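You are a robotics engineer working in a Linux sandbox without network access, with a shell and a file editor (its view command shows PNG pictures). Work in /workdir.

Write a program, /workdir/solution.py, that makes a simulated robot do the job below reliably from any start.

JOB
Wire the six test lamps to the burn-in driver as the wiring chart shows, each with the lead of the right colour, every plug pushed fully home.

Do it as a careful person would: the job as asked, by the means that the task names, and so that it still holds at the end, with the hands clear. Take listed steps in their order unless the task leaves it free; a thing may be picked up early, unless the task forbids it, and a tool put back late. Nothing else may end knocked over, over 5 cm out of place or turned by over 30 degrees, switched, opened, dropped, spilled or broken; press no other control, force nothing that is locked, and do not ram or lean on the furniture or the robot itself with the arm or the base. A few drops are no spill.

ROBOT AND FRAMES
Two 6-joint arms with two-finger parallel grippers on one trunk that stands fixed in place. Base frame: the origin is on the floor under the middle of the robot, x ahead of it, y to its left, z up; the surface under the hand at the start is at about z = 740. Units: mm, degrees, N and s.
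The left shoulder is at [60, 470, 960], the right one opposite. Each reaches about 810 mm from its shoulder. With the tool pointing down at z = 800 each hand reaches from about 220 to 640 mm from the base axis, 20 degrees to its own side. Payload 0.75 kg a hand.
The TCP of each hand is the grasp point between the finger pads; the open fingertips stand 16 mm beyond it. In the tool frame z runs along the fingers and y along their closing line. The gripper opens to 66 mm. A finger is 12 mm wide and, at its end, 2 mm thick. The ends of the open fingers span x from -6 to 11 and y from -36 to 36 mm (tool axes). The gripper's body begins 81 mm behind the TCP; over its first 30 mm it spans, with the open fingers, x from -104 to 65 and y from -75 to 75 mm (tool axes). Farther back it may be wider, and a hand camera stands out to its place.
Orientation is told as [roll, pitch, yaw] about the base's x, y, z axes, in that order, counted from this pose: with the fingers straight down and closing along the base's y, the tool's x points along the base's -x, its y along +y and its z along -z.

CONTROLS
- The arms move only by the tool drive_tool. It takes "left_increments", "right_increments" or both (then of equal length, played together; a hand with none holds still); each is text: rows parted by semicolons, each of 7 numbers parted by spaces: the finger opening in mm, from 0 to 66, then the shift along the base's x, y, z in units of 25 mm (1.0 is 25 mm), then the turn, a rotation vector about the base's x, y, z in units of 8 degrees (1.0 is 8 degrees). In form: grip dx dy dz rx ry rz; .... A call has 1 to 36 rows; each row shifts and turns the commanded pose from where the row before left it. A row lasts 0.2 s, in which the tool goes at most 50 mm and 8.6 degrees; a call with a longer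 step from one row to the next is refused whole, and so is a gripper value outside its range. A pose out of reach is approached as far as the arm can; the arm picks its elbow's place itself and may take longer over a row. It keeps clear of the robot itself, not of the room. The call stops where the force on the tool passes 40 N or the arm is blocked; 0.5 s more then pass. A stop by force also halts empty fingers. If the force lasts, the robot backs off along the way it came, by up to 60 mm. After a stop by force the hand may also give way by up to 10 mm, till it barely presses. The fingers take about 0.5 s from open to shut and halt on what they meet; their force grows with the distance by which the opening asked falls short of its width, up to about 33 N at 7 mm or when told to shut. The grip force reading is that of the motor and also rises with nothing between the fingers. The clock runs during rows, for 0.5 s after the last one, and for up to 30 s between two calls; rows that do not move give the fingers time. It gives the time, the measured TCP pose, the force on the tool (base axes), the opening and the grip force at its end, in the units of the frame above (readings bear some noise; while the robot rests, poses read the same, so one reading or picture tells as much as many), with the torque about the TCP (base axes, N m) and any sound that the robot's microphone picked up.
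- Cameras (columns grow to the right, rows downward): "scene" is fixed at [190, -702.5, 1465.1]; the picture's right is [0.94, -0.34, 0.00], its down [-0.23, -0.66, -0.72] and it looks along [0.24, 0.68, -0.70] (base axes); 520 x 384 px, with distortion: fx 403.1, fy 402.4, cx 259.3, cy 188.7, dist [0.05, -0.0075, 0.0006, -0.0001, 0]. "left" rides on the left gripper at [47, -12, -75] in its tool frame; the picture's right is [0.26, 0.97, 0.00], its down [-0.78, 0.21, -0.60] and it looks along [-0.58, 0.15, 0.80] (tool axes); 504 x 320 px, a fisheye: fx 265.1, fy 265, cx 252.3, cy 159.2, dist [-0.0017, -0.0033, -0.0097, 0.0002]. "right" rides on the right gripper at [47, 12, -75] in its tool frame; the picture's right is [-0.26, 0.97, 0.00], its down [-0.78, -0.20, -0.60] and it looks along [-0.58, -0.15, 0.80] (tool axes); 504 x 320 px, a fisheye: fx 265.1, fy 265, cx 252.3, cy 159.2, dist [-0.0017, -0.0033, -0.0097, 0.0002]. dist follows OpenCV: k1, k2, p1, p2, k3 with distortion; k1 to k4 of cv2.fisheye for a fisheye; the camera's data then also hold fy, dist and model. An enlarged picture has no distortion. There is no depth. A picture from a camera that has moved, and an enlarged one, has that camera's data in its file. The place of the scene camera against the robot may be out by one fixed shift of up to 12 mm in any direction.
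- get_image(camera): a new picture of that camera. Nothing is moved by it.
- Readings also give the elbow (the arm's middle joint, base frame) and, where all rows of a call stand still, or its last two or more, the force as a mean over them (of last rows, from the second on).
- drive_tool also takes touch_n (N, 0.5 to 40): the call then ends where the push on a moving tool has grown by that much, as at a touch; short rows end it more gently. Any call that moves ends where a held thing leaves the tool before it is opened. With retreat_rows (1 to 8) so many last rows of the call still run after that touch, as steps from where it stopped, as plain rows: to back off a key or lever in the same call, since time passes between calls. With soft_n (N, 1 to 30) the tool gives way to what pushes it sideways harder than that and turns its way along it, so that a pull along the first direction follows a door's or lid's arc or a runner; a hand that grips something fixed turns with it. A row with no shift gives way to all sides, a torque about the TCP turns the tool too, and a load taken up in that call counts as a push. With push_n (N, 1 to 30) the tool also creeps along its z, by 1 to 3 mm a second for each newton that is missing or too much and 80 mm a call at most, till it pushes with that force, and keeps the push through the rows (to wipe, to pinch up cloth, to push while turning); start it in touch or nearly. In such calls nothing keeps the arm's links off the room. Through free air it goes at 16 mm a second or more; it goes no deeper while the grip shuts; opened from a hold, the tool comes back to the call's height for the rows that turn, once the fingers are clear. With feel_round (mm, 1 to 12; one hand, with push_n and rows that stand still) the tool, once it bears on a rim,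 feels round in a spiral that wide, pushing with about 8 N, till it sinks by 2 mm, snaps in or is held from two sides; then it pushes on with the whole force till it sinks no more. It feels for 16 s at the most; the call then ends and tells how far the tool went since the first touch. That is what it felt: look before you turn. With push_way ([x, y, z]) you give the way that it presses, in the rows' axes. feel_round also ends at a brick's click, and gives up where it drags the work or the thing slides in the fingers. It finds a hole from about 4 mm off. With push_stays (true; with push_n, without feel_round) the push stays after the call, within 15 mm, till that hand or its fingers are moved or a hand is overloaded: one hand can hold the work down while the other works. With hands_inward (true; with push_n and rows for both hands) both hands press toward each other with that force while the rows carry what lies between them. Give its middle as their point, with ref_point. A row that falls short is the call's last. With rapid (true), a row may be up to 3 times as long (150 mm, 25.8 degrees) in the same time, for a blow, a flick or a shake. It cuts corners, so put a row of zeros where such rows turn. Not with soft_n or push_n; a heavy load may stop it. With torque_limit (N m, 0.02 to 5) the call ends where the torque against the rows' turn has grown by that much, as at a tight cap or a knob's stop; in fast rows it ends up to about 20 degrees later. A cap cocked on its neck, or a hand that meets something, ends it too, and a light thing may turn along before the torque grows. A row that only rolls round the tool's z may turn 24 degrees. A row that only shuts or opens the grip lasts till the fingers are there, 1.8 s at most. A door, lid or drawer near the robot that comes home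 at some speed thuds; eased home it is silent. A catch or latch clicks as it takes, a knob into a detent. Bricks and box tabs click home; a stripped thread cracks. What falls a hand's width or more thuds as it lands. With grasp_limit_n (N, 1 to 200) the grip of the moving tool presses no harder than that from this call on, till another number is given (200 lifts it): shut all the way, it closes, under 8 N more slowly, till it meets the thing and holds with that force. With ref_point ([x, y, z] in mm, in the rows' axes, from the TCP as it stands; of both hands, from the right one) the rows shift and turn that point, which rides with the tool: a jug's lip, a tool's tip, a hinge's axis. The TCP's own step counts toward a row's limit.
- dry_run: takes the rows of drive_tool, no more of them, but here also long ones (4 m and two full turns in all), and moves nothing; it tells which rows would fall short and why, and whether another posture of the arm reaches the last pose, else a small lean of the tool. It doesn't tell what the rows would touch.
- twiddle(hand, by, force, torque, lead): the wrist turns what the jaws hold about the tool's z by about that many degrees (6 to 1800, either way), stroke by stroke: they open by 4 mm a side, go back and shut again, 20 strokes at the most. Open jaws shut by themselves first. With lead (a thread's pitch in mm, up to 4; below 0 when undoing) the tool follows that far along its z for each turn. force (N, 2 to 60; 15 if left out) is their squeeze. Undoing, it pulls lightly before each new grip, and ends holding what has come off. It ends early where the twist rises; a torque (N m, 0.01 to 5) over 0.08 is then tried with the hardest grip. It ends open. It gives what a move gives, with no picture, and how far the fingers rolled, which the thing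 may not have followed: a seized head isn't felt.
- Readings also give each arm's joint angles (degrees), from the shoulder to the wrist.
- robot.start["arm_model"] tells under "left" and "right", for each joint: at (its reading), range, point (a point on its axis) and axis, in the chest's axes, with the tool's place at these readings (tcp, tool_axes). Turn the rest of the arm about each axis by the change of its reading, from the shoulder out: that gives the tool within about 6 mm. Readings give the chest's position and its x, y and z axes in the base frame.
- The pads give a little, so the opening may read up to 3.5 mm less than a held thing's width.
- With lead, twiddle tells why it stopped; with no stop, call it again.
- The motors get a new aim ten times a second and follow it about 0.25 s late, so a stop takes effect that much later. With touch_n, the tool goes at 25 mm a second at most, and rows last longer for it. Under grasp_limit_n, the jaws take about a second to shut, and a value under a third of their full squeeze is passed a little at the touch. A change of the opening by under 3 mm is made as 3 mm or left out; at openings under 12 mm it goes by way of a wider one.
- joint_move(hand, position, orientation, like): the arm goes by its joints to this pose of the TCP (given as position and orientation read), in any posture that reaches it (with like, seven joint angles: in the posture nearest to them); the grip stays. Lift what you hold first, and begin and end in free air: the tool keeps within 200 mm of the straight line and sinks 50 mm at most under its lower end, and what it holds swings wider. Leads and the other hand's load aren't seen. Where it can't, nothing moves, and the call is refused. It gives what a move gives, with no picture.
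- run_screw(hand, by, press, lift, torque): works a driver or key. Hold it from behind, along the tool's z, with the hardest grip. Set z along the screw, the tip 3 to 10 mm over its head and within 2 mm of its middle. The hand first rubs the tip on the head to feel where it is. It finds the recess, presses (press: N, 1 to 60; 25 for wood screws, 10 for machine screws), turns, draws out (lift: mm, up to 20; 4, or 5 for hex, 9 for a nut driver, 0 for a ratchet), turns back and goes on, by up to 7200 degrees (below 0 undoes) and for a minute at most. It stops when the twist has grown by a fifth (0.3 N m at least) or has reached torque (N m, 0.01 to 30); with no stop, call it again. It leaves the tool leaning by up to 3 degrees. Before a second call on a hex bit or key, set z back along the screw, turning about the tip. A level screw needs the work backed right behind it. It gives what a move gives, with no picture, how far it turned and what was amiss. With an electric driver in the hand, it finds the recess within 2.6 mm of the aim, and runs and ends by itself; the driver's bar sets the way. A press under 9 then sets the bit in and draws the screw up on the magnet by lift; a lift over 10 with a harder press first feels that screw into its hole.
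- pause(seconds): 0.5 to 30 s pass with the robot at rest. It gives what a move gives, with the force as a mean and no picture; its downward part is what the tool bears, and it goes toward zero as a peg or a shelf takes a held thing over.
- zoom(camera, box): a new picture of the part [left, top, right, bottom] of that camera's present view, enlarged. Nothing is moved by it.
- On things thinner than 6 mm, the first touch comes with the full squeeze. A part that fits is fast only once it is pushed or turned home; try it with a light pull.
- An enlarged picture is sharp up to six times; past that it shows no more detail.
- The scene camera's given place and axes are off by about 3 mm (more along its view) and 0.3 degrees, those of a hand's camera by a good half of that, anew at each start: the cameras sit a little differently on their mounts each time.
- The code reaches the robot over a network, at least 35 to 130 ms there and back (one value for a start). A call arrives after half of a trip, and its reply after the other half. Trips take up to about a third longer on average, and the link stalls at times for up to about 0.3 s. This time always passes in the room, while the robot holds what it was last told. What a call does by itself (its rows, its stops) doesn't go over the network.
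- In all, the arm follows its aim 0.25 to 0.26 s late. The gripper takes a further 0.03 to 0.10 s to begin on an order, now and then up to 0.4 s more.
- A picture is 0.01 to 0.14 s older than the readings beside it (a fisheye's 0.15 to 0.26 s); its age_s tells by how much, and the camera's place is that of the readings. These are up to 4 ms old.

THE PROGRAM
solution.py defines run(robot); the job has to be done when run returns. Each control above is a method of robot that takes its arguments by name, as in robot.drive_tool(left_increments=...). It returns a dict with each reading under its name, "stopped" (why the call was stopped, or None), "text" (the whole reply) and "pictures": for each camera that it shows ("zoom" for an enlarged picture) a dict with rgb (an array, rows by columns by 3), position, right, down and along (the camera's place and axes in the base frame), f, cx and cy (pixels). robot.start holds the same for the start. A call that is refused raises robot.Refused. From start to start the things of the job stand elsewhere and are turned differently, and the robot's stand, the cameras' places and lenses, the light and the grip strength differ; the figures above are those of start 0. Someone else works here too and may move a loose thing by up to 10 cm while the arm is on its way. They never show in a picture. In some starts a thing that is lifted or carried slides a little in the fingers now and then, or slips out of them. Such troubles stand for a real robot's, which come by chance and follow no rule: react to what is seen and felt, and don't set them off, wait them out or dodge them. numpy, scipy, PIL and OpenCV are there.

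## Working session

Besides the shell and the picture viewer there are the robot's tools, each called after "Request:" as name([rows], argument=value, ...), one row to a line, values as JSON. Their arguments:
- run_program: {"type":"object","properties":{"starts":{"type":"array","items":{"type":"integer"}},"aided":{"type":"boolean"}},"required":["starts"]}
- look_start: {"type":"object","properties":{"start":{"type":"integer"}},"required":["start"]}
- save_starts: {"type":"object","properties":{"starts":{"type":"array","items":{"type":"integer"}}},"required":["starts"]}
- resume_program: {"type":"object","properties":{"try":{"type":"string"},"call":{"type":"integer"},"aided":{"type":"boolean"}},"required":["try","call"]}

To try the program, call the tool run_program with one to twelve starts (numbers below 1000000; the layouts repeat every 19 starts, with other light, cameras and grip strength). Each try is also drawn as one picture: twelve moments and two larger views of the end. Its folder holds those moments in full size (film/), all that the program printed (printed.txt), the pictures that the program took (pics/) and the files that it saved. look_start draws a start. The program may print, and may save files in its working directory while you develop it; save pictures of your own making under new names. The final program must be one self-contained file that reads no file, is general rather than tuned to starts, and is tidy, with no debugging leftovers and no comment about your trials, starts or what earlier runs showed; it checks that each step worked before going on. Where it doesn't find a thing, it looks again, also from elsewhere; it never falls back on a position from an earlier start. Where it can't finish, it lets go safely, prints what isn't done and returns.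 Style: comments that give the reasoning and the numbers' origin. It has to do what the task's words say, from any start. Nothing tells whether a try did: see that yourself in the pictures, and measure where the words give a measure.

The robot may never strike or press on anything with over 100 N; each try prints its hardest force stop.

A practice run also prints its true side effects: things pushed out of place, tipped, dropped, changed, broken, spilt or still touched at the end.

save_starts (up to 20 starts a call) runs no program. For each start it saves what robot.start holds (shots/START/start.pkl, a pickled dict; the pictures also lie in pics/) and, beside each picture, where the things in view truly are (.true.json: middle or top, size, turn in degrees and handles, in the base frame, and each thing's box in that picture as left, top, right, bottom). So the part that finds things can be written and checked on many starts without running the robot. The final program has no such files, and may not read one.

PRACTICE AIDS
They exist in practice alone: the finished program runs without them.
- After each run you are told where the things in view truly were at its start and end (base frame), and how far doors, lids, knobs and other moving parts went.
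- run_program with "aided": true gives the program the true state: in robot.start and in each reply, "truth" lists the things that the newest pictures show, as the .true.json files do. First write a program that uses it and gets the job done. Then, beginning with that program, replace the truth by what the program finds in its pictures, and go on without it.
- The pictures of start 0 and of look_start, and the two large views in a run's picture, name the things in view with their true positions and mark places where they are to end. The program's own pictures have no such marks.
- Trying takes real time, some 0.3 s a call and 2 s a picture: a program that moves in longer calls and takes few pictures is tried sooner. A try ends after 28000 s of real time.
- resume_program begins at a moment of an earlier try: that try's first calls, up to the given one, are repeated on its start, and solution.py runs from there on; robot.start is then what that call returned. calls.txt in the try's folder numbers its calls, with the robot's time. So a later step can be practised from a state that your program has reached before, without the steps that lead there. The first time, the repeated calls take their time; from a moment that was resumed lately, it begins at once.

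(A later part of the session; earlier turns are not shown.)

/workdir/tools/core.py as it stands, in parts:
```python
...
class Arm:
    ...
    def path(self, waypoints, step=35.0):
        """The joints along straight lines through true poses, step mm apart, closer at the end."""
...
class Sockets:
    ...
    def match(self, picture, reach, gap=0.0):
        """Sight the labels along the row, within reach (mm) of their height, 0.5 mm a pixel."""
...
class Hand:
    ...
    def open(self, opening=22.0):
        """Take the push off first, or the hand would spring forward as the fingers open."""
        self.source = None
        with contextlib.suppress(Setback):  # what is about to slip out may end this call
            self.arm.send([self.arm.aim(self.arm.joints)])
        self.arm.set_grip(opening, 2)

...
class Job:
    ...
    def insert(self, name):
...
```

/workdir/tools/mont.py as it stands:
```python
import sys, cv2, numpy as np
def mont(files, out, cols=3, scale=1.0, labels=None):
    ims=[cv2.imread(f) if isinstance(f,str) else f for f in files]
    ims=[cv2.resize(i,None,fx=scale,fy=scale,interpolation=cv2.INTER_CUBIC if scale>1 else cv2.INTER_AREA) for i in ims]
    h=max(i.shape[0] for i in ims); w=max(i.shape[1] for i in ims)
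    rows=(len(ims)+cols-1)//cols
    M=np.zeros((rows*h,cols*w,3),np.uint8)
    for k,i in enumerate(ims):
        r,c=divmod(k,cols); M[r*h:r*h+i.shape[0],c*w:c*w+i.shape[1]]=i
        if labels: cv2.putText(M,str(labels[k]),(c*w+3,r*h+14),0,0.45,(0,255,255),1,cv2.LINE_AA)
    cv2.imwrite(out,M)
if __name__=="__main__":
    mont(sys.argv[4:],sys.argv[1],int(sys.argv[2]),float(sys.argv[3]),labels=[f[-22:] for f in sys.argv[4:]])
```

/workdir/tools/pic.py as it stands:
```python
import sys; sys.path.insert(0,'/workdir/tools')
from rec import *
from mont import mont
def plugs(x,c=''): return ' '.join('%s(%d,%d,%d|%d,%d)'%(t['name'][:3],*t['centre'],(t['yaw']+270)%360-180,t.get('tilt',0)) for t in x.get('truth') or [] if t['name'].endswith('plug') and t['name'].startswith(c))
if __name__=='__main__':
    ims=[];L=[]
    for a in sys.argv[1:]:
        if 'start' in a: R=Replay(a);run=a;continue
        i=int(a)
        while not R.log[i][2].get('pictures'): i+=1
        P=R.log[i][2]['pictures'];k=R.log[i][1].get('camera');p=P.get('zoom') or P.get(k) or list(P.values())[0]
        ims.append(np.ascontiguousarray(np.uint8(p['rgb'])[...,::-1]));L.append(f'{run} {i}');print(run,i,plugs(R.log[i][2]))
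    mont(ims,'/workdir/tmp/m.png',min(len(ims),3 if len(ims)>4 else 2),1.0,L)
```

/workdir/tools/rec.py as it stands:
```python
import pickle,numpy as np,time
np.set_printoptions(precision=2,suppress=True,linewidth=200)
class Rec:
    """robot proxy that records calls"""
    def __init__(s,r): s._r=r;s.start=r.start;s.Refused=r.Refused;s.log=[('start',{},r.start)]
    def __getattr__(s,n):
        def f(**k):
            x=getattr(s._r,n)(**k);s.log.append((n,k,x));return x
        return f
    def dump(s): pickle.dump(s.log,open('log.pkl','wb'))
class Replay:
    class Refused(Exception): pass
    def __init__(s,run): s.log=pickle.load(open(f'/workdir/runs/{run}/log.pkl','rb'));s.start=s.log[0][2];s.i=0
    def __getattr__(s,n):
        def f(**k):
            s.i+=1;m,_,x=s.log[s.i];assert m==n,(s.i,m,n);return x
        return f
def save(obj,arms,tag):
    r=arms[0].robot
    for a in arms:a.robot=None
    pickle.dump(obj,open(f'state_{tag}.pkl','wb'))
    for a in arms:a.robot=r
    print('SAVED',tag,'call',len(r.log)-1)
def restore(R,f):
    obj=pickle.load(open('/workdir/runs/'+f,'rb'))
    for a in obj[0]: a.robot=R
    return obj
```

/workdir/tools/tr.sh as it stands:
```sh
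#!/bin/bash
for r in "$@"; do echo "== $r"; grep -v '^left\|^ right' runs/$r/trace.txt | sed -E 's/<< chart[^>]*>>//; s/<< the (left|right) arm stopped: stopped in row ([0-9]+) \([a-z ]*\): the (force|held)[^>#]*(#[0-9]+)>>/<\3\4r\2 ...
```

Request:
run_program(starts=[0,1,3,4,5,6,9,12,13,16,17,18], aided=true)

```text
start 0: the program ran to its end; ended at 1383 s after 995 calls; force stops 3, the hardest at 55 N; side effects: none; picture: runs/029_start0/film.png
truly, at the start (base frame, mm): red lead middle [332.0, 166.0, 745.0]; red plug middle [446.0, 146.0, 747.0], turned -117.0 degrees; red plug middle [445.0, 91.0, 747.0], turned -116.0 degrees; yellow lead middle [291.0, 231.0, 744.0]; yellow plug middle [430.0, 257.0, 747.0], turned -90.0 degrees; yellow plug middle [395.0, 195.0, 747.0], turned -84.0 degrees; blue lead middle [348.0, 21.0, 743.0]; blue plug middle [473.0, 45.0, 747.0], turned -93.0 degrees; blue plug middle [470.0, -15.0, 747.0], turned -93.0 degrees; white lead middle [271.0, -367.0, 743.0]; white plug middle [387.0, -314.0, 747.0], turned -79.0 degrees; white plug middle [398.0, -373.0, 747.0], turned -79.0 degrees; green lead middle [358.0, -130.0, 743.0]; green plug middle [483.0, -102.0, 747.0], turned -91.0 degrees; green plug middle [480.0, -163.0, 747.0], turned -92.0 degrees; black lead middle [276.0, -220.0, 760.0]
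truly, at the end (base frame, mm): red lead middle [403.0, 143.0, 758.0]; red plug middle [517.0, 220.0, 785.0], turned -90.0 degrees; red plug middle [516.0, 50.0, 784.0], turned -93.0 degrees; yellow lead middle [399.0, 75.0, 766.0]; yellow plug middle [516.0, 140.0, 785.0], turned -93.0 degrees; yellow plug middle [517.0, 10.0, 785.0], turned -92.0 degrees; blue lead middle [431.0, 135.0, 766.0]; blue plug middle [517.0, 299.0, 785.0], turned -88.0 degrees; blue plug middle [517.0, -30.0, 785.0], turned -91.0 degrees; white lead middle [412.0, -194.0, 764.0]; white plug middle [517.0, -320.0, 785.0], turned -90.0 degrees; green lead middle [421.0, -254.0, 762.0]; green plug middle [517.0, -400.0, 785.0], turned -91.0 degrees; black lead middle [404.0, -183.0, 767.0]; black plug middle [517.0, -240.0, 785.0], turned 90.0 degrees; red filter middle [410.0, 661.0, 746.0], turned -90.0 degrees
#315 the left arm stopped: stopped in row 9 (left hand): the force on the tool passed its limit at 40 N (the readin
#405 the right arm stopped: stopped in row 2 (right hand): the held thing left the tool; the commanded pose is now 
#490 the left arm stopped: stopped in row 11 (left hand): the force on the tool passed its limit at 40 N (the readi
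#532 the left arm stopped: stopped in row 1 (left hand): the force on the tool passed its limit at 55 N (the readin
#759 the plug did not go home in socket B
#783 the plug did not go home in socket 6
#798 the plug did not go home in socket 6
#801 the fingers closed to 0.0 mm, which is no plug
#820 the fingers closed to 3.3 mm, which is no plug
#843 the fingers did not catch the black cable
#932 the plug did not go home in socket B
#935 the fingers closed to 0.0 mm, which is no plug
#996 All twelve plugs are home.
#996 t 1383.0 real 2203 heard ['pop', 'pop', 'pop', 'pop'] snaps 16

start 1: the program ran to its end; ended at 898 s after 691 calls; force stops 0; side effects: none; picture: runs/029_start1/film.png
truly, at the start (base frame, mm): red lead middle [294.0, 73.0, 743.0]; red plug middle [402.0, 140.0, 747.0], turned -72.0 degrees; red plug middle [421.0, 84.0, 747.0], turned -72.0 degrees; yellow lead middle [302.0, 297.0, 743.0]; yellow plug middle [420.0, 249.0, 747.0], turned -126.0 degrees; yellow plug middle [385.0, 200.0, 747.0], turned -126.0 degrees; blue lead middle [368.0, 59.0, 747.0]; blue plug middle [493.0, 43.0, 747.0], turned -112.0 degrees; blue plug middle [471.0, -13.0, 747.0], turned -112.0 degrees; white lead middle [362.0, -363.0, 743.0]; white plug middle [480.0, -318.0, 747.0], turned -83.0 degrees; white plug middle [488.0, -378.0, 747.0], turned -83.0 degrees; green lead middle [332.0, -132.0, 743.0]; green plug middle [456.0, -103.0, 747.0], turned -90.0 degrees; green plug middle [455.0, -163.0, 747.0], turned -90.0 degrees; black lead middle [327.0, -273.0, 743.0]
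truly, at the end (base frame, mm): red lead middle [402.0, 130.0, 760.0]; red plug middle [517.0, 220.0, 785.0], turned -90.0 degrees; red plug middle [517.0, 50.0, 785.0], turned -91.0 degrees; yellow lead middle [438.0, 38.0, 764.0]; yellow plug middle [517.0, 140.0, 785.0], turned -90.0 degrees; yellow plug middle [516.0, 10.0, 786.0], turned -90.0 degrees; blue lead middle [431.0, 137.0, 764.0]; blue plug middle [517.0, 300.0, 785.0], turned -90.0 degrees; blue plug middle [517.0, -30.0, 785.0], turned -90.0 degrees; white lead middle [411.0, -195.0, 765.0]; white plug middle [517.0, -70.0, 785.0], turned -88.0 degrees; white plug middle [517.0, -320.0, 785.0], turned -90.0 degrees; green lead middle [420.0, -252.0, 767.0]; green plug middle [517.0, -110.0, 785.0], turned -91.0 degrees; green plug middle [517.0, -400.0, 785.0], turned -90.0 degrees; black lead middle [397.0, -186.0, 761.0]
#595 the fingers did not catch the yellow cable
#692 All twelve plugs are home.
#692 t 897.6 real 1459 heard [] snaps 12

start 3: the program ran to its end; ended at 774 s after 566 calls; force stops 0; side effects: none; picture: runs/029_start3/film.png
truly, at the start (base frame, mm): red lead middle [359.0, 145.0, 743.0]; red plug middle [482.0, 176.0, 747.0], turned -89.0 degrees; red plug middle [483.0, 116.0, 747.0], turned -90.0 degrees; yellow lead middle [284.0, 314.0, 743.0]; yellow plug middle [409.0, 296.0, 747.0], turned -111.0 degrees; yellow plug middle [387.0, 240.0, 747.0], turned -112.0 degrees; blue lead middle [324.0, 29.0, 744.0]; blue plug middle [451.0, 48.0, 747.0], turned -96.0 degrees; blue plug middle [443.0, -12.0, 747.0], turned -97.0 degrees; white lead middle [338.0, -368.0, 743.0]; white plug middle [457.0, -348.0, 747.0], turned -94.0 degrees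; white plug middle [465.0, -409.0, 747.0], turned -101.0 degrees; green lead middle [302.0, -39.0, 744.0]; green plug middle [423.0, -50.0, 747.0], turned -109.0 degrees; green plug middle [413.0, -110.0, 747.0], turned -111.0 degrees; black lead middle [328.0, -228.0, 745.0]
truly, at the end (base frame, mm): red lead middle [402.0, 134.0, 757.0]; red plug middle [516.0, 220.0, 784.0], turned -90.0 degrees; red plug middle [517.0, 50.0, 785.0], turned -90.0 degrees; yellow lead middle [398.0, 72.0, 764.0]; yellow plug middle [517.0, 140.0, 785.0], turned -90.0 degrees; yellow plug middle [517.0, 10.0, 785.0], turned -91.0 degrees; blue lead middle [432.0, 134.0, 766.0]; blue plug middle [517.0, 300.0, 785.0], turned -89.0 degrees; blue plug middle [517.0, -30.0, 785.0], turned -91.0 degrees; white lead middle [411.0, -194.0, 764.0]; white plug middle [517.0, -70.0, 785.0], turned -89.0 degrees; white plug middle [517.0, -320.0, 784.0], turned -90.0 degrees; green lead middle [421.0, -252.0, 766.0]; green plug middle [517.0, -110.0, 785.0], turned -90.0 degrees; green plug middle [517.0, -400.0, 785.0], turned -90.0 degrees; black lead middle [405.0, -189.0, 764.0]
#132 the fingers do not get down beside the blue plug
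#153 the fingers did not catch the blue cable
#415 the right arm stopped: stopped in row 2 (right hand): the held thing left the tool; the commanded pose is now 
#567 All twelve plugs are home.
#567 t 774.0 real 1251 heard [] snaps 12

start 4: the program ran to its end; ended at 1087 s after 800 calls; force stops 0; side effects: none; picture: runs/029_start4/film.png
truly, at the start (base frame, mm): red lead middle [318.0, 196.0, 745.0]; red plug middle [434.0, 167.0, 747.0], turned -125.0 degrees; red plug middle [418.0, 107.0, 747.0], turned -124.0 degrees; yellow lead middle [324.0, 213.0, 744.0]; yellow plug middle [434.0, 279.0, 747.0], turned -75.0 degrees; yellow plug middle [444.0, 232.0, 747.0], turned -62.0 degrees; blue lead middle [274.0, -38.0, 743.0]; blue plug middle [390.0, 20.0, 747.0], turned -73.0 degrees; blue plug middle [395.0, -24.0, 747.0], turned -70.0 degrees; white lead middle [331.0, -401.0, 745.0]; white plug middle [433.0, -325.0, 747.0], turned 134.0 degrees; white plug middle [438.0, -373.0, 748.0], turned 89.0 degrees; green lead middle [349.0, -112.0, 743.0]; green plug middle [470.0, -76.0, 747.0], turned -82.0 degrees; green plug middle [474.0, -135.0, 747.0], turned -90.0 degrees; black lead middle [297.0, -259.0, 743.0]
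truly, at the end (base frame, mm): red lead middle [411.0, 153.0, 775.0]; red plug middle [517.0, 220.0, 785.0], turned -90.0 degrees; red plug middle [517.0, 50.0, 785.0], turned -91.0 degrees; yellow lead middle [409.0, 107.0, 765.0]; yellow plug middle [517.0, 140.0, 785.0], turned -89.0 degrees; blue lead middle [433.0, 147.0, 768.0]; blue plug middle [517.0, 300.0, 785.0], turned -90.0 degrees; white lead middle [419.0, -202.0, 779.0]; white plug middle [517.0, -320.0, 785.0], turned -92.0 degrees; green lead middle [420.0, -255.0, 765.0]; green plug middle [517.0, -110.0, 785.0], turned -89.0 degrees; green plug middle [517.0, -400.0, 785.0], turned -91.0 degrees; black lead middle [396.0, -195.0, 762.0]; black plug middle [517.0, -150.0, 785.0], turned -90.0 degrees; black plug middle [517.0, -240.0, 785.0], turned -90.0 degrees; red filter middle [410.0, 661.0, 746.0], turned -90.0 degrees
#634 the plug has slid too far in the fingers
#801 All twelve plugs are home.
#801 t 1086.8 real 1822 heard [] snaps 12

start 5: the program ran to its end; ended at 1249 s after 936 calls; force stops 0; side effects: none; picture: runs/029_start5/film.png
truly, at the start (base frame, mm): red lead middle [279.0, 146.0, 744.0]; red plug middle [401.0, 121.0, 747.0], turned -113.0 degrees; red plug middle [384.0, 75.0, 747.0], turned -112.0 degrees; yellow lead middle [324.0, 199.0, 744.0]; yellow plug middle [442.0, 247.0, 747.0], turned -81.0 degrees; yellow plug middle [449.0, 189.0, 747.0], turned -84.0 degrees; blue lead middle [308.0, -42.0, 744.0]; blue plug middle [421.0, 16.0, 747.0], turned -71.0 degrees; blue plug middle [434.0, -36.0, 747.0], turned -77.0 degrees; white lead middle [310.0, -356.0, 743.0]; white plug middle [437.0, -356.0, 747.0], turned -104.0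 degrees; white plug middle [423.0, -414.0, 747.0], turned -104.0 degrees; green lead middle [293.0, -118.0, 744.0]; green plug middle [415.0, -106.0, 747.0], turned -98.0 degrees; green plug middle [416.0, -162.0, 747.0], turned -101.0 degrees; black lead middle [323.0, -250.0, 743.0]
truly, at the end (base frame, mm): red lead middle [384.0, 235.0, 754.0]; red plug middle [437.0, 151.0, 748.0], turned -155.0 degrees; red plug middle [517.0, 220.0, 785.0], turned -90.0 degrees; yellow lead middle [400.0, 80.0, 758.0]; yellow plug middle [517.0, 140.0, 785.0], turned -89.0 degrees; yellow plug middle [517.0, 10.0, 785.0], turned -91.0 degrees; blue lead middle [435.0, 136.0, 760.0]; blue plug middle [517.0, 300.0, 785.0], turned -89.0 degrees; blue plug middle [517.0, -30.0, 785.0], turned -91.0 degrees; white lead middle [411.0, -194.0, 767.0]; white plug middle [517.0, -70.0, 785.0], turned -90.0 degrees; white plug middle [517.0, -320.0, 785.0], turned -90.0 degrees; green lead middle [484.0, -233.0, 798.0]; green plug middle [517.0, -110.0, 785.0], turned -90.0 degrees; green plug middle [516.0, -399.0, 785.0], turned -92.0 degrees; black lead middle [397.0, -199.0, 761.0]
#471 no loose red plug was found for socket B
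#485 no loose red plug was found for socket B
#619 the fingers did not catch the red cable
#653 no loose red plug was found for socket 1
#667 no loose red plug was found for socket 1
#681 no loose red plug was found for socket 1
#695 no loose red plug was found for socket 1
#786 the plug has slid too far in the fingers
#806 no loose red plug was found for socket B
#826 the fingers did not catch the red cable
#838 the plug did not go home in socket B
#841 the fingers closed to 0.0 mm, which is no plug
#937 Not done: no plug is home in 1.
#937 t 1249.4 real 2028 heard ['pop', 'pop', 'pop'] snaps 14

start 6: the program ran to its end; ended at 1101 s after 819 calls; force stops 1, the hardest at 46 N; side effects: none; picture: runs/029_start6/film.png
truly, at the start (base frame, mm): red lead middle [327.0, 85.0, 745.0]; red plug middle [413.0, 176.0, 747.0], turned -58.0 degrees; red plug middle [449.0, 125.0, 747.0], turned -57.0 degrees; yellow lead middle [355.0, 255.0, 743.0]; yellow plug middle [478.0, 284.0, 747.0], turned -90.0 degrees; yellow plug middle [478.0, 224.0, 747.0], turned -91.0 degrees; blue lead middle [342.0, 101.0, 744.0]; blue plug middle [465.0, 55.0, 747.0], turned -124.0 degrees; blue plug middle [422.0, 6.0, 747.0], turned -122.0 degrees; white lead middle [356.0, -393.0, 743.0]; white plug middle [477.0, -353.0, 747.0], turned -85.0 degrees; white plug middle [481.0, -413.0, 747.0], turned -85.0 degrees; green lead middle [296.0, -81.0, 743.0]; green plug middle [423.0, -71.0, 747.0], turned -99.0 degrees; green plug middle [413.0, -131.0, 747.0], turned -99.0 degrees; black lead middle [361.0, -191.0, 743.0]
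truly, at the end (base frame, mm): red lead middle [402.0, 135.0, 760.0]; red plug middle [517.0, 220.0, 785.0], turned -90.0 degrees; yellow lead middle [399.0, 70.0, 768.0]; yellow plug middle [517.0, 140.0, 785.0], turned -89.0 degrees; yellow plug middle [517.0, 10.0, 785.0], turned -91.0 degrees; blue lead middle [435.0, 141.0, 785.0]; blue plug middle [517.0, 300.0, 784.0], turned -82.0 degrees; blue plug middle [517.0, -30.0, 785.0], turned -91.0 degrees; white lead middle [411.0, -195.0, 765.0]; white plug middle [517.0, -320.0, 785.0], turned -90.0 degrees; green lead middle [419.0, -254.0, 767.0]; green plug middle [517.0, -400.0, 785.0], turned -91.0 degrees; black lead middle [399.0, -214.0, 759.0]; black plug middle [517.0, -240.0, 785.0], turned -90.0 degrees; spot reflector middle [505.0, 661.0, 757.0], turned -90.0 degrees; spot reflector middle [505.0, 743.0, 757.0], turned -90.0 degrees
#566 the left arm stopped: out of reach
#587 the fingers did not catch the blue cable
#599 the left arm stopped: stopped in row 1 (left hand): the force on the tool passed its limit at 46 N (the readin
#670 the pin did not find socket A
#692 the plug does not lie in the fingers as it should
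#758 the plug does not lie in the fingers as it should
#820 All twelve plugs are home.
#820 t 1101.1 real 2008 heard ['pop'] snaps 13

start 9: the program ran to its end; ended at 830 s after 636 calls; force stops 0; side effects: none; picture: runs/029_start9/film.png
truly, at the start (base frame, mm): red lead middle [300.0, 114.0, 743.0]; red plug middle [434.0, 137.0, 747.0], turned -89.0 degrees; red plug middle [411.0, 67.0, 747.0], turned -94.0 degrees; yellow lead middle [360.0, 340.0, 743.0]; yellow plug middle [484.0, 316.0, 747.0], turned -115.0 degrees; yellow plug middle [459.0, 261.0, 747.0], turned -115.0 degrees; blue lead middle [315.0, 34.0, 743.0]; blue plug middle [441.0, 33.0, 747.0], turned -101.0 degrees; blue plug middle [430.0, -24.0, 747.0], turned -107.0 degrees; white lead middle [322.0, -406.0, 743.0]; white plug middle [440.0, -359.0, 747.0], turned -82.0 degrees; white plug middle [449.0, -418.0, 747.0], turned -82.0 degrees; green lead middle [364.0, -132.0, 743.0]; green plug middle [486.0, -97.0, 747.0], turned -87.0 degrees; green plug middle [488.0, -155.0, 747.0], turned -91.0 degrees; black lead middle [350.0, -169.0, 745.0]
truly, at the end (base frame, mm): red lead middle [401.0, 135.0, 759.0]; red plug middle [517.0, 220.0, 785.0], turned -90.0 degrees; red plug middle [516.0, 50.0, 784.0], turned -92.0 degrees; yellow lead middle [397.0, 72.0, 766.0]; yellow plug middle [517.0, 140.0, 785.0], turned -90.0 degrees; yellow plug middle [517.0, 10.0, 785.0], turned -92.0 degrees; blue lead middle [432.0, 135.0, 765.0]; blue plug middle [517.0, 300.0, 785.0], turned -89.0 degrees; blue plug middle [517.0, -30.0, 785.0], turned -91.0 degrees; white lead middle [415.0, -206.0, 780.0]; white plug middle [517.0, -70.0, 785.0], turned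 -89.0 degrees; white plug middle [517.0, -320.0, 785.0], turned -90.0 degrees; green lead middle [417.0, -253.0, 785.0]; green plug middle [516.0, -111.0, 785.0], turned -88.0 degrees; green plug middle [517.0, -400.0, 785.0], turned -90.0 degrees; black lead middle [409.0, -222.0, 774.0]
#561 the right arm stopped: stopped in row 2 (right hand): the held thing left the tool; the commanded pose is now 
#637 All twelve plugs are home.
#637 t 829.5 real 1366 heard [] snaps 12

start 12: the program ran to its end; ended at 808 s after 609 calls; force stops 2, the hardest at 40 N; side effects: none; picture: runs/029_start12/film.png
truly, at the start (base frame, mm): red lead middle [288.0, 88.0, 744.0]; red plug middle [387.0, 165.0, 747.0], turned -66.0 degrees; red plug middle [415.0, 113.0, 747.0], turned -68.0 degrees; yellow lead middle [328.0, 260.0, 743.0]; yellow plug middle [447.0, 304.0, 747.0], turned -83.0 degrees; yellow plug middle [454.0, 244.0, 747.0], turned -83.0 degrees; blue lead middle [297.0, 23.0, 744.0]; blue plug middle [423.0, 41.0, 747.0], turned -93.0 degrees; blue plug middle [417.0, -19.0, 747.0], turned -96.0 degrees; white lead middle [289.0, -335.0, 744.0]; white plug middle [408.0, -337.0, 747.0], turned -107.0 degrees; white plug middle [410.0, -389.0, 747.0], turned -103.0 degrees; green lead middle [347.0, -89.0, 743.0]; green plug middle [472.0, -67.0, 747.0], turned -94.0 degrees; green plug middle [468.0, -127.0, 747.0], turned -94.0 degrees; black lead middle [321.0, -264.0, 744.0]
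truly, at the end (base frame, mm): red lead middle [401.0, 130.0, 762.0]; red plug middle [517.0, 220.0, 785.0], turned -90.0 degrees; yellow lead middle [397.0, 73.0, 765.0]; yellow plug middle [517.0, 140.0, 785.0], turned -90.0 degrees; blue lead middle [432.0, 133.0, 763.0]; blue plug middle [516.0, 299.0, 785.0], turned -88.0 degrees; white lead middle [411.0, -194.0, 765.0]; white plug middle [517.0, -320.0, 785.0], turned -90.0 degrees; green lead middle [420.0, -254.0, 766.0]; green plug middle [517.0, -110.0, 785.0], turned -89.0 degrees; green plug middle [517.0, -400.0, 785.0], turned -91.0 degrees; black lead middle [397.0, -197.0, 760.0]; black plug middle [517.0, -150.0, 785.0], turned -90.0 degrees; black plug middle [517.0, -240.0, 785.0], turned -90.0 degrees; red filter middle [410.0, 661.0, 746.0], turned -90.0 degrees; spot reflector middle [505.0, 661.0, 757.0], turned -90.0 degrees
#190 the fingers do not get down beside the blue plug
#560 the right arm stopped: stopped in row 2 (right hand): the force on the tool passed its limit at 40 N (the read
#610 All twelve plugs are home.
#610 t 807.7 real 1361 heard [] snaps 12

start 13: the program ran to its end; ended at 926 s after 705 calls; force stops 0; side effects: none; picture: runs/029_start13/film.png
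truly, at the start (base frame, mm): red lead middle [309.0, 159.0, 743.0]; red plug middle [441.0, 148.0, 747.0], turned -109.0 degrees; red plug middle [412.0, 92.0, 747.0], turned -101.0 degrees; yellow lead middle [276.0, 191.0, 744.0]; yellow plug middle [384.0, 257.0, 747.0], turned -72.0 degrees; yellow plug middle [403.0, 200.0, 747.0], turned -71.0 degrees; blue lead middle [346.0, 5.0, 743.0]; blue plug middle [467.0, 45.0, 747.0], turned -85.0 degrees; blue plug middle [472.0, -14.0, 747.0], turned -85.0 degrees; white lead middle [280.0, -415.0, 743.0]; white plug middle [358.0, -315.0, 747.0], turned -51.0 degrees; white plug middle [395.0, -362.0, 747.0], turned -52.0 degrees; green lead middle [346.0, -125.0, 743.0]; green plug middle [465.0, -80.0, 747.0], turned -83.0 degrees; green plug middle [472.0, -140.0, 747.0], turned -83.0 degrees; black lead middle [331.0, -308.0, 743.0]
truly, at the end (base frame, mm): red lead middle [401.0, 135.0, 763.0]; red plug middle [517.0, 50.0, 785.0], turned -90.0 degrees; yellow lead middle [398.0, 71.0, 763.0]; yellow plug middle [516.0, 140.0, 785.0], turned -90.0 degrees; yellow plug middle [517.0, 10.0, 785.0], turned -90.0 degrees; blue lead middle [433.0, 135.0, 764.0]; blue plug middle [517.0, 300.0, 785.0], turned -90.0 degrees; blue plug middle [517.0, -30.0, 785.0], turned -91.0 degrees; white lead middle [413.0, -199.0, 762.0]; white plug middle [517.0, -70.0, 785.0], turned -89.0 degrees; white plug middle [516.0, -320.0, 785.0], turned -89.0 degrees; green lead middle [421.0, -254.0, 761.0]; green plug middle [517.0, -110.0, 785.0], turned -89.0 degrees; green plug middle [517.0, -400.0, 785.0], turned -91.0 degrees; black lead middle [397.0, -188.0, 762.0]; black plug middle [516.0, -150.0, 786.0],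 turned -90.0 degrees
#522 the fingers did not catch the red cable
#706 All twelve plugs are home.
#706 t 925.5 real 1456 heard [] snaps 12

start 16: the program ran to its end; ended at 803 s after 588 calls; force stops 0; side effects: none; picture: runs/029_start16/film.png
truly, at the start (base frame, mm): red lead middle [293.0, 131.0, 743.0]; red plug middle [416.0, 165.0, 747.0], turned -88.0 degrees; red plug middle [418.0, 105.0, 747.0], turned -88.0 degrees; yellow lead middle [266.0, 308.0, 743.0]; yellow plug middle [386.0, 267.0, 747.0], turned -122.0 degrees; yellow plug middle [354.0, 216.0, 747.0], turned -122.0 degrees; blue lead middle [356.0, 3.0, 743.0]; blue plug middle [482.0, 25.0, 747.0], turned -94.0 degrees; blue plug middle [478.0, -35.0, 747.0], turned -94.0 degrees; white lead middle [337.0, -350.0, 743.0]; white plug middle [463.0, -335.0, 747.0], turned -97.0 degrees; white plug middle [456.0, -394.0, 747.0], turned -97.0 degrees; green lead middle [358.0, -145.0, 744.0]; green plug middle [472.0, -103.0, 747.0], turned -83.0 degrees; green plug middle [487.0, -144.0, 747.0], turned -83.0 degrees; black lead middle [350.0, -177.0, 745.0]
truly, at the end (base frame, mm): red lead middle [402.0, 133.0, 759.0]; red plug middle [517.0, 220.0, 785.0], turned -90.0 degrees; yellow lead middle [444.0, 35.0, 764.0]; yellow plug middle [517.0, 10.0, 785.0], turned -90.0 degrees; blue lead middle [433.0, 136.0, 765.0]; blue plug middle [517.0, 300.0, 785.0], turned -90.0 degrees; white lead middle [416.0, -205.0, 768.0]; white plug middle [517.0, -70.0, 785.0], turned -89.0 degrees; white plug middle [517.0, -320.0, 785.0], turned -90.0 degrees; green lead middle [431.0, -245.0, 773.0]; green plug middle [517.0, -110.0, 784.0], turned 90.0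 degrees; green plug middle [516.0, -400.0, 786.0], turned 90.0 degrees; black lead middle [397.0, -188.0, 760.0]; spot reflector middle [505.0, 661.0, 757.0], turned -90.0 degrees; spot reflector middle [505.0, 743.0, 757.0], turned -90.0 degrees
#255 the fingers did not catch the red cable
#449 the right arm stopped: stopped in row 2 (right hand): the held thing left the tool; the commanded pose is now 
#466 the right arm stopped: stopped in row 1 (right hand): the held thing left the tool; the commanded pose is now 
#589 All twelve plugs are home.
#589 t 803.1 real 1330 heard [] snaps 12

start 17: the program ran to its end; ended at 913 s after 698 calls; force stops 1, the hardest at 40 N; side effects: none; picture: runs/029_start17/film.png
truly, at the start (base frame, mm): red lead middle [286.0, 128.0, 743.0]; red plug middle [413.0, 133.0, 747.0], turned -101.0 degrees; red plug middle [401.0, 74.0, 747.0], turned -101.0 degrees; yellow lead middle [321.0, 246.0, 743.0]; yellow plug middle [445.0, 274.0, 747.0], turned -91.0 degrees; yellow plug middle [444.0, 213.0, 747.0], turned -91.0 degrees; blue lead middle [292.0, -44.0, 744.0]; blue plug middle [400.0, 23.0, 747.0], turned -74.0 degrees; blue plug middle [419.0, -33.0, 747.0], turned -75.0 degrees; white lead middle [316.0, -368.0, 743.0]; white plug middle [443.0, -355.0, 747.0], turned -98.0 degrees; white plug middle [434.0, -414.0, 747.0], turned -98.0 degrees; green lead middle [294.0, -77.0, 744.0]; green plug middle [420.0, -79.0, 747.0], turned -106.0 degrees; green plug middle [407.0, -137.0, 747.0], turned -100.0 degrees; black lead middle [361.0, -189.0, 743.0]
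truly, at the end (base frame, mm): red lead middle [401.0, 129.0, 762.0]; red plug middle [517.0, 220.0, 785.0], turned -89.0 degrees; yellow lead middle [398.0, 79.0, 761.0]; yellow plug middle [517.0, 140.0, 785.0], turned -90.0 degrees; blue lead middle [465.0, 146.0, 777.0]; blue plug middle [517.0, 300.0, 785.0], turned 91.0 degrees; white lead middle [411.0, -195.0, 764.0]; white plug middle [517.0, -320.0, 785.0], turned -90.0 degrees; green lead middle [433.0, -226.0, 776.0]; green plug middle [516.0, -110.0, 785.0], turned -89.0 degrees; green plug middle [516.0, -399.0, 785.0], turned -92.0 degrees; black lead middle [399.0, -202.0, 757.0]; black plug middle [517.0, -150.0, 785.0], turned -90.0 degrees; black plug middle [517.0, -240.0, 785.0], turned -90.0 degrees; red filter middle [410.0, 661.0, 746.0], turned -90.0 degrees; spot reflector middle [505.0, 661.0, 757.0], turned -90.0 degrees
#159 the fingers did not catch the green cable
#368 the right arm stopped: stopped in row 13 (right hand): the force on the tool passed its limit at 40 N (the rea
#617 the fingers did not catch the red cable
#699 All twelve plugs are home.
#699 t 913.1 real 1566 heard ['thud'] snaps 12

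start 18: the program ran to its end; ended at 812 s after 622 calls; force stops 1, the hardest at 40 N; side effects: none; picture: runs/029_start18/film.png
truly, at the start (base frame, mm): red lead middle [314.0, 170.0, 743.0]; red plug middle [440.0, 181.0, 747.0], turned -99.0 degrees; red plug middle [431.0, 121.0, 747.0], turned -99.0 degrees; yellow lead middle [308.0, 255.0, 743.0]; yellow plug middle [430.0, 290.0, 747.0], turned -87.0 degrees; yellow plug middle [432.0, 230.0, 747.0], turned -87.0 degrees; blue lead middle [364.0, 91.0, 743.0]; blue plug middle [494.0, 92.0, 747.0], turned -108.0 degrees; blue plug middle [475.0, 35.0, 747.0], turned -108.0 degrees; white lead middle [327.0, -371.0, 743.0]; white plug middle [437.0, -308.0, 747.0], turned -74.0 degrees; white plug middle [454.0, -366.0, 747.0], turned -74.0 degrees; green lead middle [311.0, -153.0, 744.0]; green plug middle [431.0, -106.0, 747.0], turned -81.0 degrees; green plug middle [435.0, -165.0, 747.0], turned -86.0 degrees; black lead middle [324.0, -228.0, 744.0]
truly, at the end (base frame, mm): red lead middle [401.0, 134.0, 759.0]; red plug middle [517.0, 220.0, 785.0], turned -90.0 degrees; red plug middle [517.0, 50.0, 785.0], turned -91.0 degrees; yellow lead middle [398.0, 71.0, 764.0]; yellow plug middle [517.0, 140.0, 785.0], turned -90.0 degrees; yellow plug middle [516.0, 10.0, 785.0], turned -90.0 degrees; blue lead middle [431.0, 134.0, 769.0]; blue plug middle [517.0, 300.0, 785.0], turned -89.0 degrees; white lead middle [415.0, -200.0, 774.0]; white plug middle [516.0, -71.0, 785.0], turned -86.0 degrees; white plug middle [517.0, -320.0, 785.0], turned -90.0 degrees; green lead middle [417.0, -258.0, 787.0]; green plug middle [517.0, -110.0, 785.0], turned -89.0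 degrees; green plug middle [517.0, -400.0, 785.0], turned -90.0 degrees; black lead middle [414.0, -235.0, 771.0]; black plug middle [517.0, -150.0, 785.0], turned -90.0 degrees
#323 the right arm stopped: stopped in row 2 (right hand): the held thing left the tool; the commanded pose is now 
#335 the right arm stopped: stopped in row 9 (right hand): the force on the tool passed its limit at 40 N (the read
#623 All twelve plugs are home.
#623 t 812.4 real 1370 heard [] snaps 12
```

```bash
cd /workdir && cat > tools/tq.sh <<'E'
#!/bin/bash
# like tr.sh, but lines that went smoothly are cut down to their socket
/workdir/tools/tr.sh "$@" | sed -E '/DRAW|LIFT|<[a-z]{4,}|TURN|taut|^==/!s/^#[0-9]+ t[0-9]+ ([a-z]{3})[a-z]* ([A-F1-6]) .*/\1\2/; s/ o-?[0-9.]+ d-?[0-9.]+//g; s/ h(0\.[0-9]+)\([^)]*\)-?[0-9]+/ h\1/g; s/ t[0-9]+ / /; s/ p[0-9]+ s-?[0-9]+//; s/(\(-?[0-9]+)\.[0-9],(-?[0-9]+)\.[0-9]\)/\1,\2)/g; s/ pinch / p/g' | grep -v '^  red' | awk '{ if (length($0)<6) printf "%s ",$0; else print $0 }'; echo
E
chmod +x tools/tq.sh; sed -i 's/cut -c1-220/cut -c1-260/' tools/tr.sh; tools/tq.sh 029_start5 029_start0 029_start6
```

```text
== 029_start5
gre5 greF bla6 blaD #254 blue 3 r (439,-15,72) c0.8 cl0 cr0.1 LIFT [454. -79.] blu(441,-203,897) h0.47 F7:8.0 F17:4.9 F21:0.5! F20:-1.2 I3:0.7 [blu517] 
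#290 blue A l (487,-60,-4) c3.9 cl48 cr1.0 DRAW n66 c4.6 (404,-54) (-67,116) p1.6 3.5 
bluA #338 red 1 l (391,95,-14) c0.4 cl85 cr0.0 DRAW n46 c0.5 (355,105) (-22,-39) p0.1 3.5 
yel2 #385 yellow C l (441,262,36) c0.0 cl151 cr0.2 DRAW n63 c0.9 (405,236) (-80,-67) p-0.3 2.2 p-0.5 4.3 
yelC #455 << no loose red plug was found for socket B #471>> 
#470 << no loose red plug was found for socket B #485>> 
#484 white 4 r (436,-349,-14) c0.6 cl104 cr0.2 DRAW n66 c1.4 (401,-341) (-57,48) p-0.3 3.5 
#506 white 4 r (383,-296,-6) c0.6 cl72 cr0.0 DRAW n43 c1.2 (346,-293) (-34,28) p-0.8 3.5 
whi4 whiE #587 red 1 l (383,34,6) c0.5 cl174 cr0.0 DRAW n66 c0.9 (342,30) (-34,-28) p0.8 2.2 p0.6 2.4 <fingers did not catch the re#619> 
#621 red B l (426,44,-6) c0.1 cl212 cr0.2 DRAW n66 c1.8 (298,96) (-45,77) p-0.0 3.5 
#638 << no loose red plug was found for socket 1 #653>> 
#652 << no loose red plug was found for socket 1 #667>> 
#666 << no loose red plug was found for socket 1 #681>> 
#680 << no loose red plug was found for socket 1 #695>> 
#694 red B l (365,39,-34) c0.0 cl0 cr0.0 LIFT [420. 135.] red(355,42,859) h0.84 F7:6.5 F17:0.9 F20:-1.8! F26:-2.1 IB:1.3 [red517] 
#741 F-14:19.0 LIFT [454. 170.] red(350,283,858) h0.81 F7:5.9 F17:-1.2! F20:-1.9 IB:1.0 [red517] 
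#772 F-14:13.8 LIFT [454. 169.] red(336,275,859) h0.77 <plug has slid too far in the#786> IB:5.9 
#791 << no loose red plug was found for socket B #806>> 
#805 red 1 l (450,147,-20) c0.5 cl175 cr1.5 DRAW n66 c1.9 (335,191) (-103,86) p0.2 2.4 p-0.2 2.4 <fingers did not catch the re#826> 
#828 F20:-25.1 <plug did not go home in sock#838> <fingers closed to 0.0 mm, wh#841> 
redB #879 F-14:3.7 F-20:30.0 LIFT [448. 195.] red(367,233,851) h0.79 F7:4.8 F17:-1.1! F20:-1.9 IB:0.8 [red517] IA:0.1 [blu517] IB:1.0 [red517] IC:0.8 [yel517] I2:-0.5 [yel517] I3:1.0 [blu517] I4:0.5 [whi517] I5:0.4 [gre517] I6:0.6 ID:0.2 IE:-0.0
== 029_start0
gre5 greF blu3 bluA red1 redB #297 yellow 2 l (443,182,14) c0.8 cl25 cr0.4 DRAW n66 c2.8 (345,163) (-126,46) p3.2 5.4 <force#315r9> 
#317 yellow 2 l (411,189,4) c0.8 cl233 cr0.1 DRAW n66 c2.0 (359,186) (-57,48) p3.0 3.6 
bla6 #369 black D r (399,-280,-86) c0.0 cl154 cr0.0 DRAW n66 c1.5 (341,-147) (-80,67) p-1.2 3.3 
#386 black D r (387,-225,-60) c0.0 cl68 cr0.0 DRAW n66 c0.7 (368,-193) (-56,20) p-0.5 2.1 p-1.0 2.1 <held#405r2> 
blaD #435 yellow C l (408,256,-14) c0.5 cl0 cr0.1 LIFT [423.  93.] yel(342,280,861) h0.88 F7:5.7 F17:1.4 F20:-0.3! F26:-0.7 IC:-0.0 [yel517] 
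#475 yellow 2 l (425,86,-4) c0.8 cl41 cr0.2 DRAW n66 c2.0 (324,212) (-112,41) p3.6 4.5 <force#490r11> 
#492 yellow 2 l (308,101,-56) c1.5 cl196 cr0.0 DRAW n66 c2.6 (369,233) (-23,132) p2.8 2.4 p2.9 3.6 
#523 yellow 2 l (312,153,-96) c0.9 cl109 cr0.0 <force#532r1> 
#534 F-14:-0.0 F-20:26.0 LIFT [455. 139.] yel(402,153,851) h0.46 F7:6.2 F17:2.6 F20:1.3 F26:-0.1! F32:-0.8 IC:-0.8 [yel516] 
whiE #604 white 4 r (391,-309,10) c1.0 cl153 cr0.1 DRAW n66 c1.3 (355,-317) (-45,-0) p-0.9 3.6 
#621 yellow 2 l (388,153,12) c0.9 cl141 cr0.1 DRAW n66 c0.9 (354,144) (-45,-0) p3.1 3.3 
#643 white 4 r (354,-252,66) c0.7 cl345 cr0.0 DRAW n66 c1.8 (336,-292) (-13,-73) p-1.0 2.4 p-1.1 3.6 
#667 yellow 2 l (344,106,-48) c1.4 cl178 cr0.0 DRAW n66 c1.6 (369,241) (-22,39) p2.9 3.6 
whi4 #714 yellow 2 l (347,106,-56) c1.4 cl137 cr0.0 h0.81 F7:5.3 F17:0.8 F20:0.3! F26:0.7 I2:-0.9 [yel517] IA:-0.1 [blu517] IB:5.3 F20:-26.4 <plug did not go home in sock#759> IC:-0.8 [yel516] I1:-0.7 [red516] I2:-1.1 [yel517] 
#788 F20:-24.3 <plug did not go home in sock#798> <fingers closed to 0.0 mm, wh#801> 
#803 black 6 r (383,-233,-132) c0.3 cl307 cr0.0 <fingers closed to 3.3 mm, wh#820> 
#822 black 6 r (460,-146,46) c0.2 cl231 cr0.5 DRAW n66 c2.9 (339,-232) (-84,30) p-0.9 2.4 p-1.1 2.4 <fingers did not catch the bl#843> 
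#845 black 6 r (459,-146,46) c0.2 cl220 cr0.5 DRAW n66 c3.0 (340,-232) (-80,67) p-0.4 3.3 
#862 F-14:11.7 LIFT [ 456. -160.]  h0.62 F7:6.7 F17:-0.1! F20:-1.0 ID:-0.5 
bla6 #921 F20:-26.4 <plug did not go home in sock#932> <fingers closed to 0.0 mm, wh#935> 
redB == 029_start6
whi4 whiE #149 green F r (416,-138,-12) c0.1 cl304 cr0.1 DRAW n66 c1.6 (372,-132) (-70,25) p1.6 3.3 
blaD bla6 #230 green 5 r (425,-79,-12) c0.2 cl48 cr0.2 DRAW n57 c0.9 (389,-71) (-34,-28) p1.4 3.3 
#249 green 5 r (388,-113,-28) c0.2 cl114 cr0.0 DRAW n50 c0.6 (355,-95) (-22,39) p1.6 4.3 
gre5 #298 green F r (375,-183,-42) c0.1 cl176 cr0.0 DRAW n66 c1.5 (347,-159) (-13,73) p1.8 4.3 
greF red1 yel2 redB yelC #510 blue 3 l (404,-11,-62) c2.0 cl0 cr0.1 LIFT [459.  85.] blu(311,-56,857) h0.66 F7:4.6 F17:0.7! F20:0.1 I3:3.0 [blu517] 
#546 blue A l (460,33,-24) c0.4 cl59 cr2.8 DRAW n66 c3.7 (288,-9) (-80,-67) p1.0 3.6 <left arm stopped: out of rea#566> 
#568 blue A l (447,44,-4) c0.4 cl210 cr1.1 DRAW n66 c3.0 (320,15) (-103,-86) p3.3 2.6 p3.0 1.0 <fingers did not catch the bl#587> 
#589 blue A l (444,47,4) c0.5 cl132 cr0.8 <force#599r1> 
#601 blue A l (454,42,-4) c0.5 cl142 cr1.9 DRAW n66 c2.8 (320,15) (-103,-86) p0.3 3.6 
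bluA #675 F-14:5.5 F-20:39.2 LIFT [413.  40.] blu(333,123,895) h0.37 <plug does not lie in the fin#692> I3:9.9 
blu3 #727 blue A l (406,89,-6) c0.0 cl210 cr0.1 DRAW n66 c1.8 (315,97) (-18,103) p0.4 4.0 
#745 blue A l (369,134,94) c0.2 cl0 cr0.0 h0.39 <plug does not lie in the fin#758> IA:9.9 
bluA 
```

```bash
cd /workdir && python3 tools/pic.py 029_start5 457 459 589 640 642 807
```

```text
029_start5 458 red(424,33,747|-9,90) red(382,23,747|5,90) yel(517,140,785|0,91) yel(517,10,785|-1,91) blu(517,300,785|0,90) blu(517,-30,785|-1,90) whi(437,-356,747|-14,90) whi(423,-414,747|-14,90) gre(517,-110,785|1,90) gre(516,-399,785|-3,89)
029_start5 460 red(424,33,747|-9,90) red(382,23,747|5,90) yel(517,140,785|0,91) yel(517,10,785|-1,91) blu(517,300,785|0,90) blu(517,-30,785|-1,90) whi(437,-356,747|-14,90) whi(423,-414,747|-14,90) gre(517,-110,785|1,90) gre(516,-399,785|-3,89)
029_start5 590 red(424,33,747|-9,90) red(382,23,747|5,90) yel(517,140,785|0,91) yel(517,10,785|-1,91) blu(517,300,785|0,90) blu(517,-30,785|-1,90) whi(517,-70,785|0,90) whi(517,-320,785|0,91) gre(517,-110,785|0,91) gre(516,-399,785|-2,90)
029_start5 640 red(346,61,747|-64,90) red(364,29,747|-35,90) yel(517,140,785|0,91) yel(517,10,785|-1,91) blu(517,300,785|0,90) blu(517,-30,785|-1,90) whi(517,-70,785|0,90) whi(517,-320,785|0,91) gre(517,-110,785|0,91) gre(516,-399,785|-2,90)
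029_start5 642 red(346,61,747|-64,90) red(364,29,747|-35,90) yel(517,140,785|0,91) yel(517,10,785|-1,91) blu(517,300,785|0,90) blu(517,-30,785|-1,90) whi(517,-70,785|0,90) whi(517,-320,785|0,91) gre(517,-110,785|0,91) gre(516,-399,785|-2,90)
029_start5 807 red(451,135,747|-21,89) red(448,221,749|29,81) yel(517,140,785|1,91) yel(517,10,785|-1,91) blu(517,300,785|1,90) whi(517,-320,785|0,91) gre(516,-399,785|-2,90) bla(517,-240,785|0,90)
```

View /workdir/tmp/m.png

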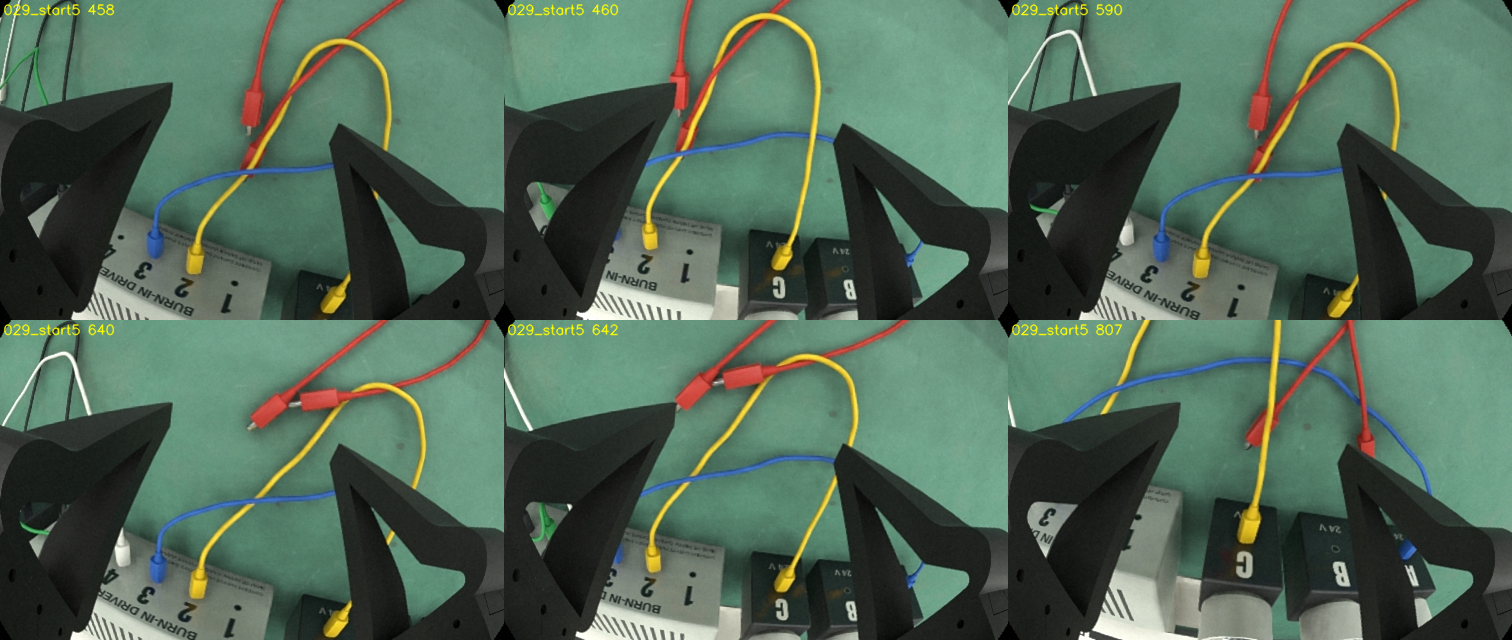

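```bash
cd /workdir && cat > tools/stat.py <<'E'
import sys,re,glob,collections
for run in sys.argv[1:]:
    C=collections.Counter();T=[];D=[]
    for f in sorted(glob.glob(f'/workdir/runs/{run}_start*/trace.txt')):
        last={};s=f.split('start')[1].split('/')[0]
        for l in open(f):
            m=re.match(r'#(\d+) t\d+ (\w+) (\w) \w+ \((.*?)\) c(\S+) p\d+ s\S+ cl(\d+) cr(\S+)(.*)',l)
            if not m: continue
            n,cl,cr,c,rest=m[3],int(m[6]),float(m[7]),float(m[5]),m[8];bad='<<' in rest.split(' I')[0]
            if 'DRAW' in rest:
                C['draw']+=1;C['draw_fail']+=bad;C['first']+=last.get(n)!='d';C['pinch2']+=rest.count('pinch')>1
                if last.get(n)!='d': D.append(f'{s}:{n}:{cl}'+('r'*(cr>1))+('c'*(c>3)))
                last[n]='d'
            else:
                ok=' h0.' in rest;k='clear' if cl<=25 else 'clut';C[k]+=1;C[k+'_fail']+=not ok;last[n]='t'
                if cl>25: T.append(f'{cl}{"+" if ok and not bad else "~" if ok else "-"}')
    print(run,dict(C));print(' '.join(T));print(' '.join(D))
E
python3 tools/stat.py 027 029; python3 - <<'E'
import sys,re,glob,cv2,numpy as np
sys.path.insert(0,'/workdir/tools')
from mont import mont
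ims=[];L=[]
for d in sorted(glob.glob('/workdir/runs/027_start*')):
    last={}
    F=sorted(glob.glob(d+'/draw_*.jpg'))
    for l in open(d+'/trace.txt'):
        m=re.match(r'#(\d+) t\d+ (\w+) (\w) \w+ \((.*?)\) c(\S+) p\d+ s\S+ cl(\d+) cr(\S+)(.*)',l)
        if not m: continue
        if 'DRAW' in m[8] and last.get(m[3]) is None:
            f=[f for f in F if int(f[-7:-4])>int(m[1])][0];im=cv2.imread(f)
            im=np.ascontiguousarray(np.rot90(im[max(im.shape[0]//2-190,0):im.shape[0]//2+190,150:])[:,::-1])
            ims.append(im);L.append('%s %s %s cl%s'%(d.split('start')[1],m[2],m[3],m[6]))
        last[m[3]]=1
mont(ims,'/workdir/tmp/m.png',9,0.52,L)
E
```

```text
027 {'clear': 145, 'clear_fail': 5, 'draw': 65, 'draw_fail': 15, 'first': 42, 'pinch2': 20, 'clut': 18, 'clut_fail': 8}
83+ 73+ 115+ 141+ 63+ 156- 210- 28- 329- 348- 104- 59- 138+ 127+ 269~ 199+ 341- 150+
0:C:161 0:D:130 0:4:168 1:B:117 1:C:132 12:A:0 12:2:89 12:B:135 13:2:119 13:B:139 13:4:183 13:1:80 13:D:0r 14:E:248r 15:2:149 16:1:44 16:5:206 16:F:126r 16:F:101r 16:B:32 16:F:402r 16:F:122r 16:F:108 16:F:218 17:3:52 17:F:71r 17:6:0r 17:F:106r 17:F:25r 18:5:222 18:2:272 3:F:135r 3:B:146 4:6:140 4:2:251 4:C:176 4:E:167 4:E:342 5:6:141 5:B:169r 5:B:312r 5:D:82
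029 {'clear': 139, 'clear_fail': 2, 'draw': 78, 'draw_fail': 20, 'first': 48, 'pinch2': 22, 'clut': 18, 'clut_fail': 5}
71+ 109- 33+ 137+ 307- 33+ 145+ 151+ 153+ 36- 28+ 385- 134+ 176~ 161+ 211+ 132- 414+
0:2:25 0:D:154 0:4:153 0:2:141 0:6:231 1:1:133 1:B:117 1:C:138 1:2:181 12:A:0 12:2:92 13:2:113 13:4:193 13:B:134 13:1:103 16:1:50 16:E:157r 17:F:102 17:3:0r 17:4:30 17:B:122 18:5:220 18:F:224 18:F:266 18:2:213 3:A:0 3:5:2c 4:1:47 4:2:248 4:C:44r 4:6:149 4:E:166 4:4:284 4:E:168 5:A:48c 5:1:85 5:C:151 5:4:104 5:B:212 6:F:304 6:5:48 6:A:59r 6:A:142r 6:A:210 9:1:141 9:2:139 9:C:98r 9:F:255
```

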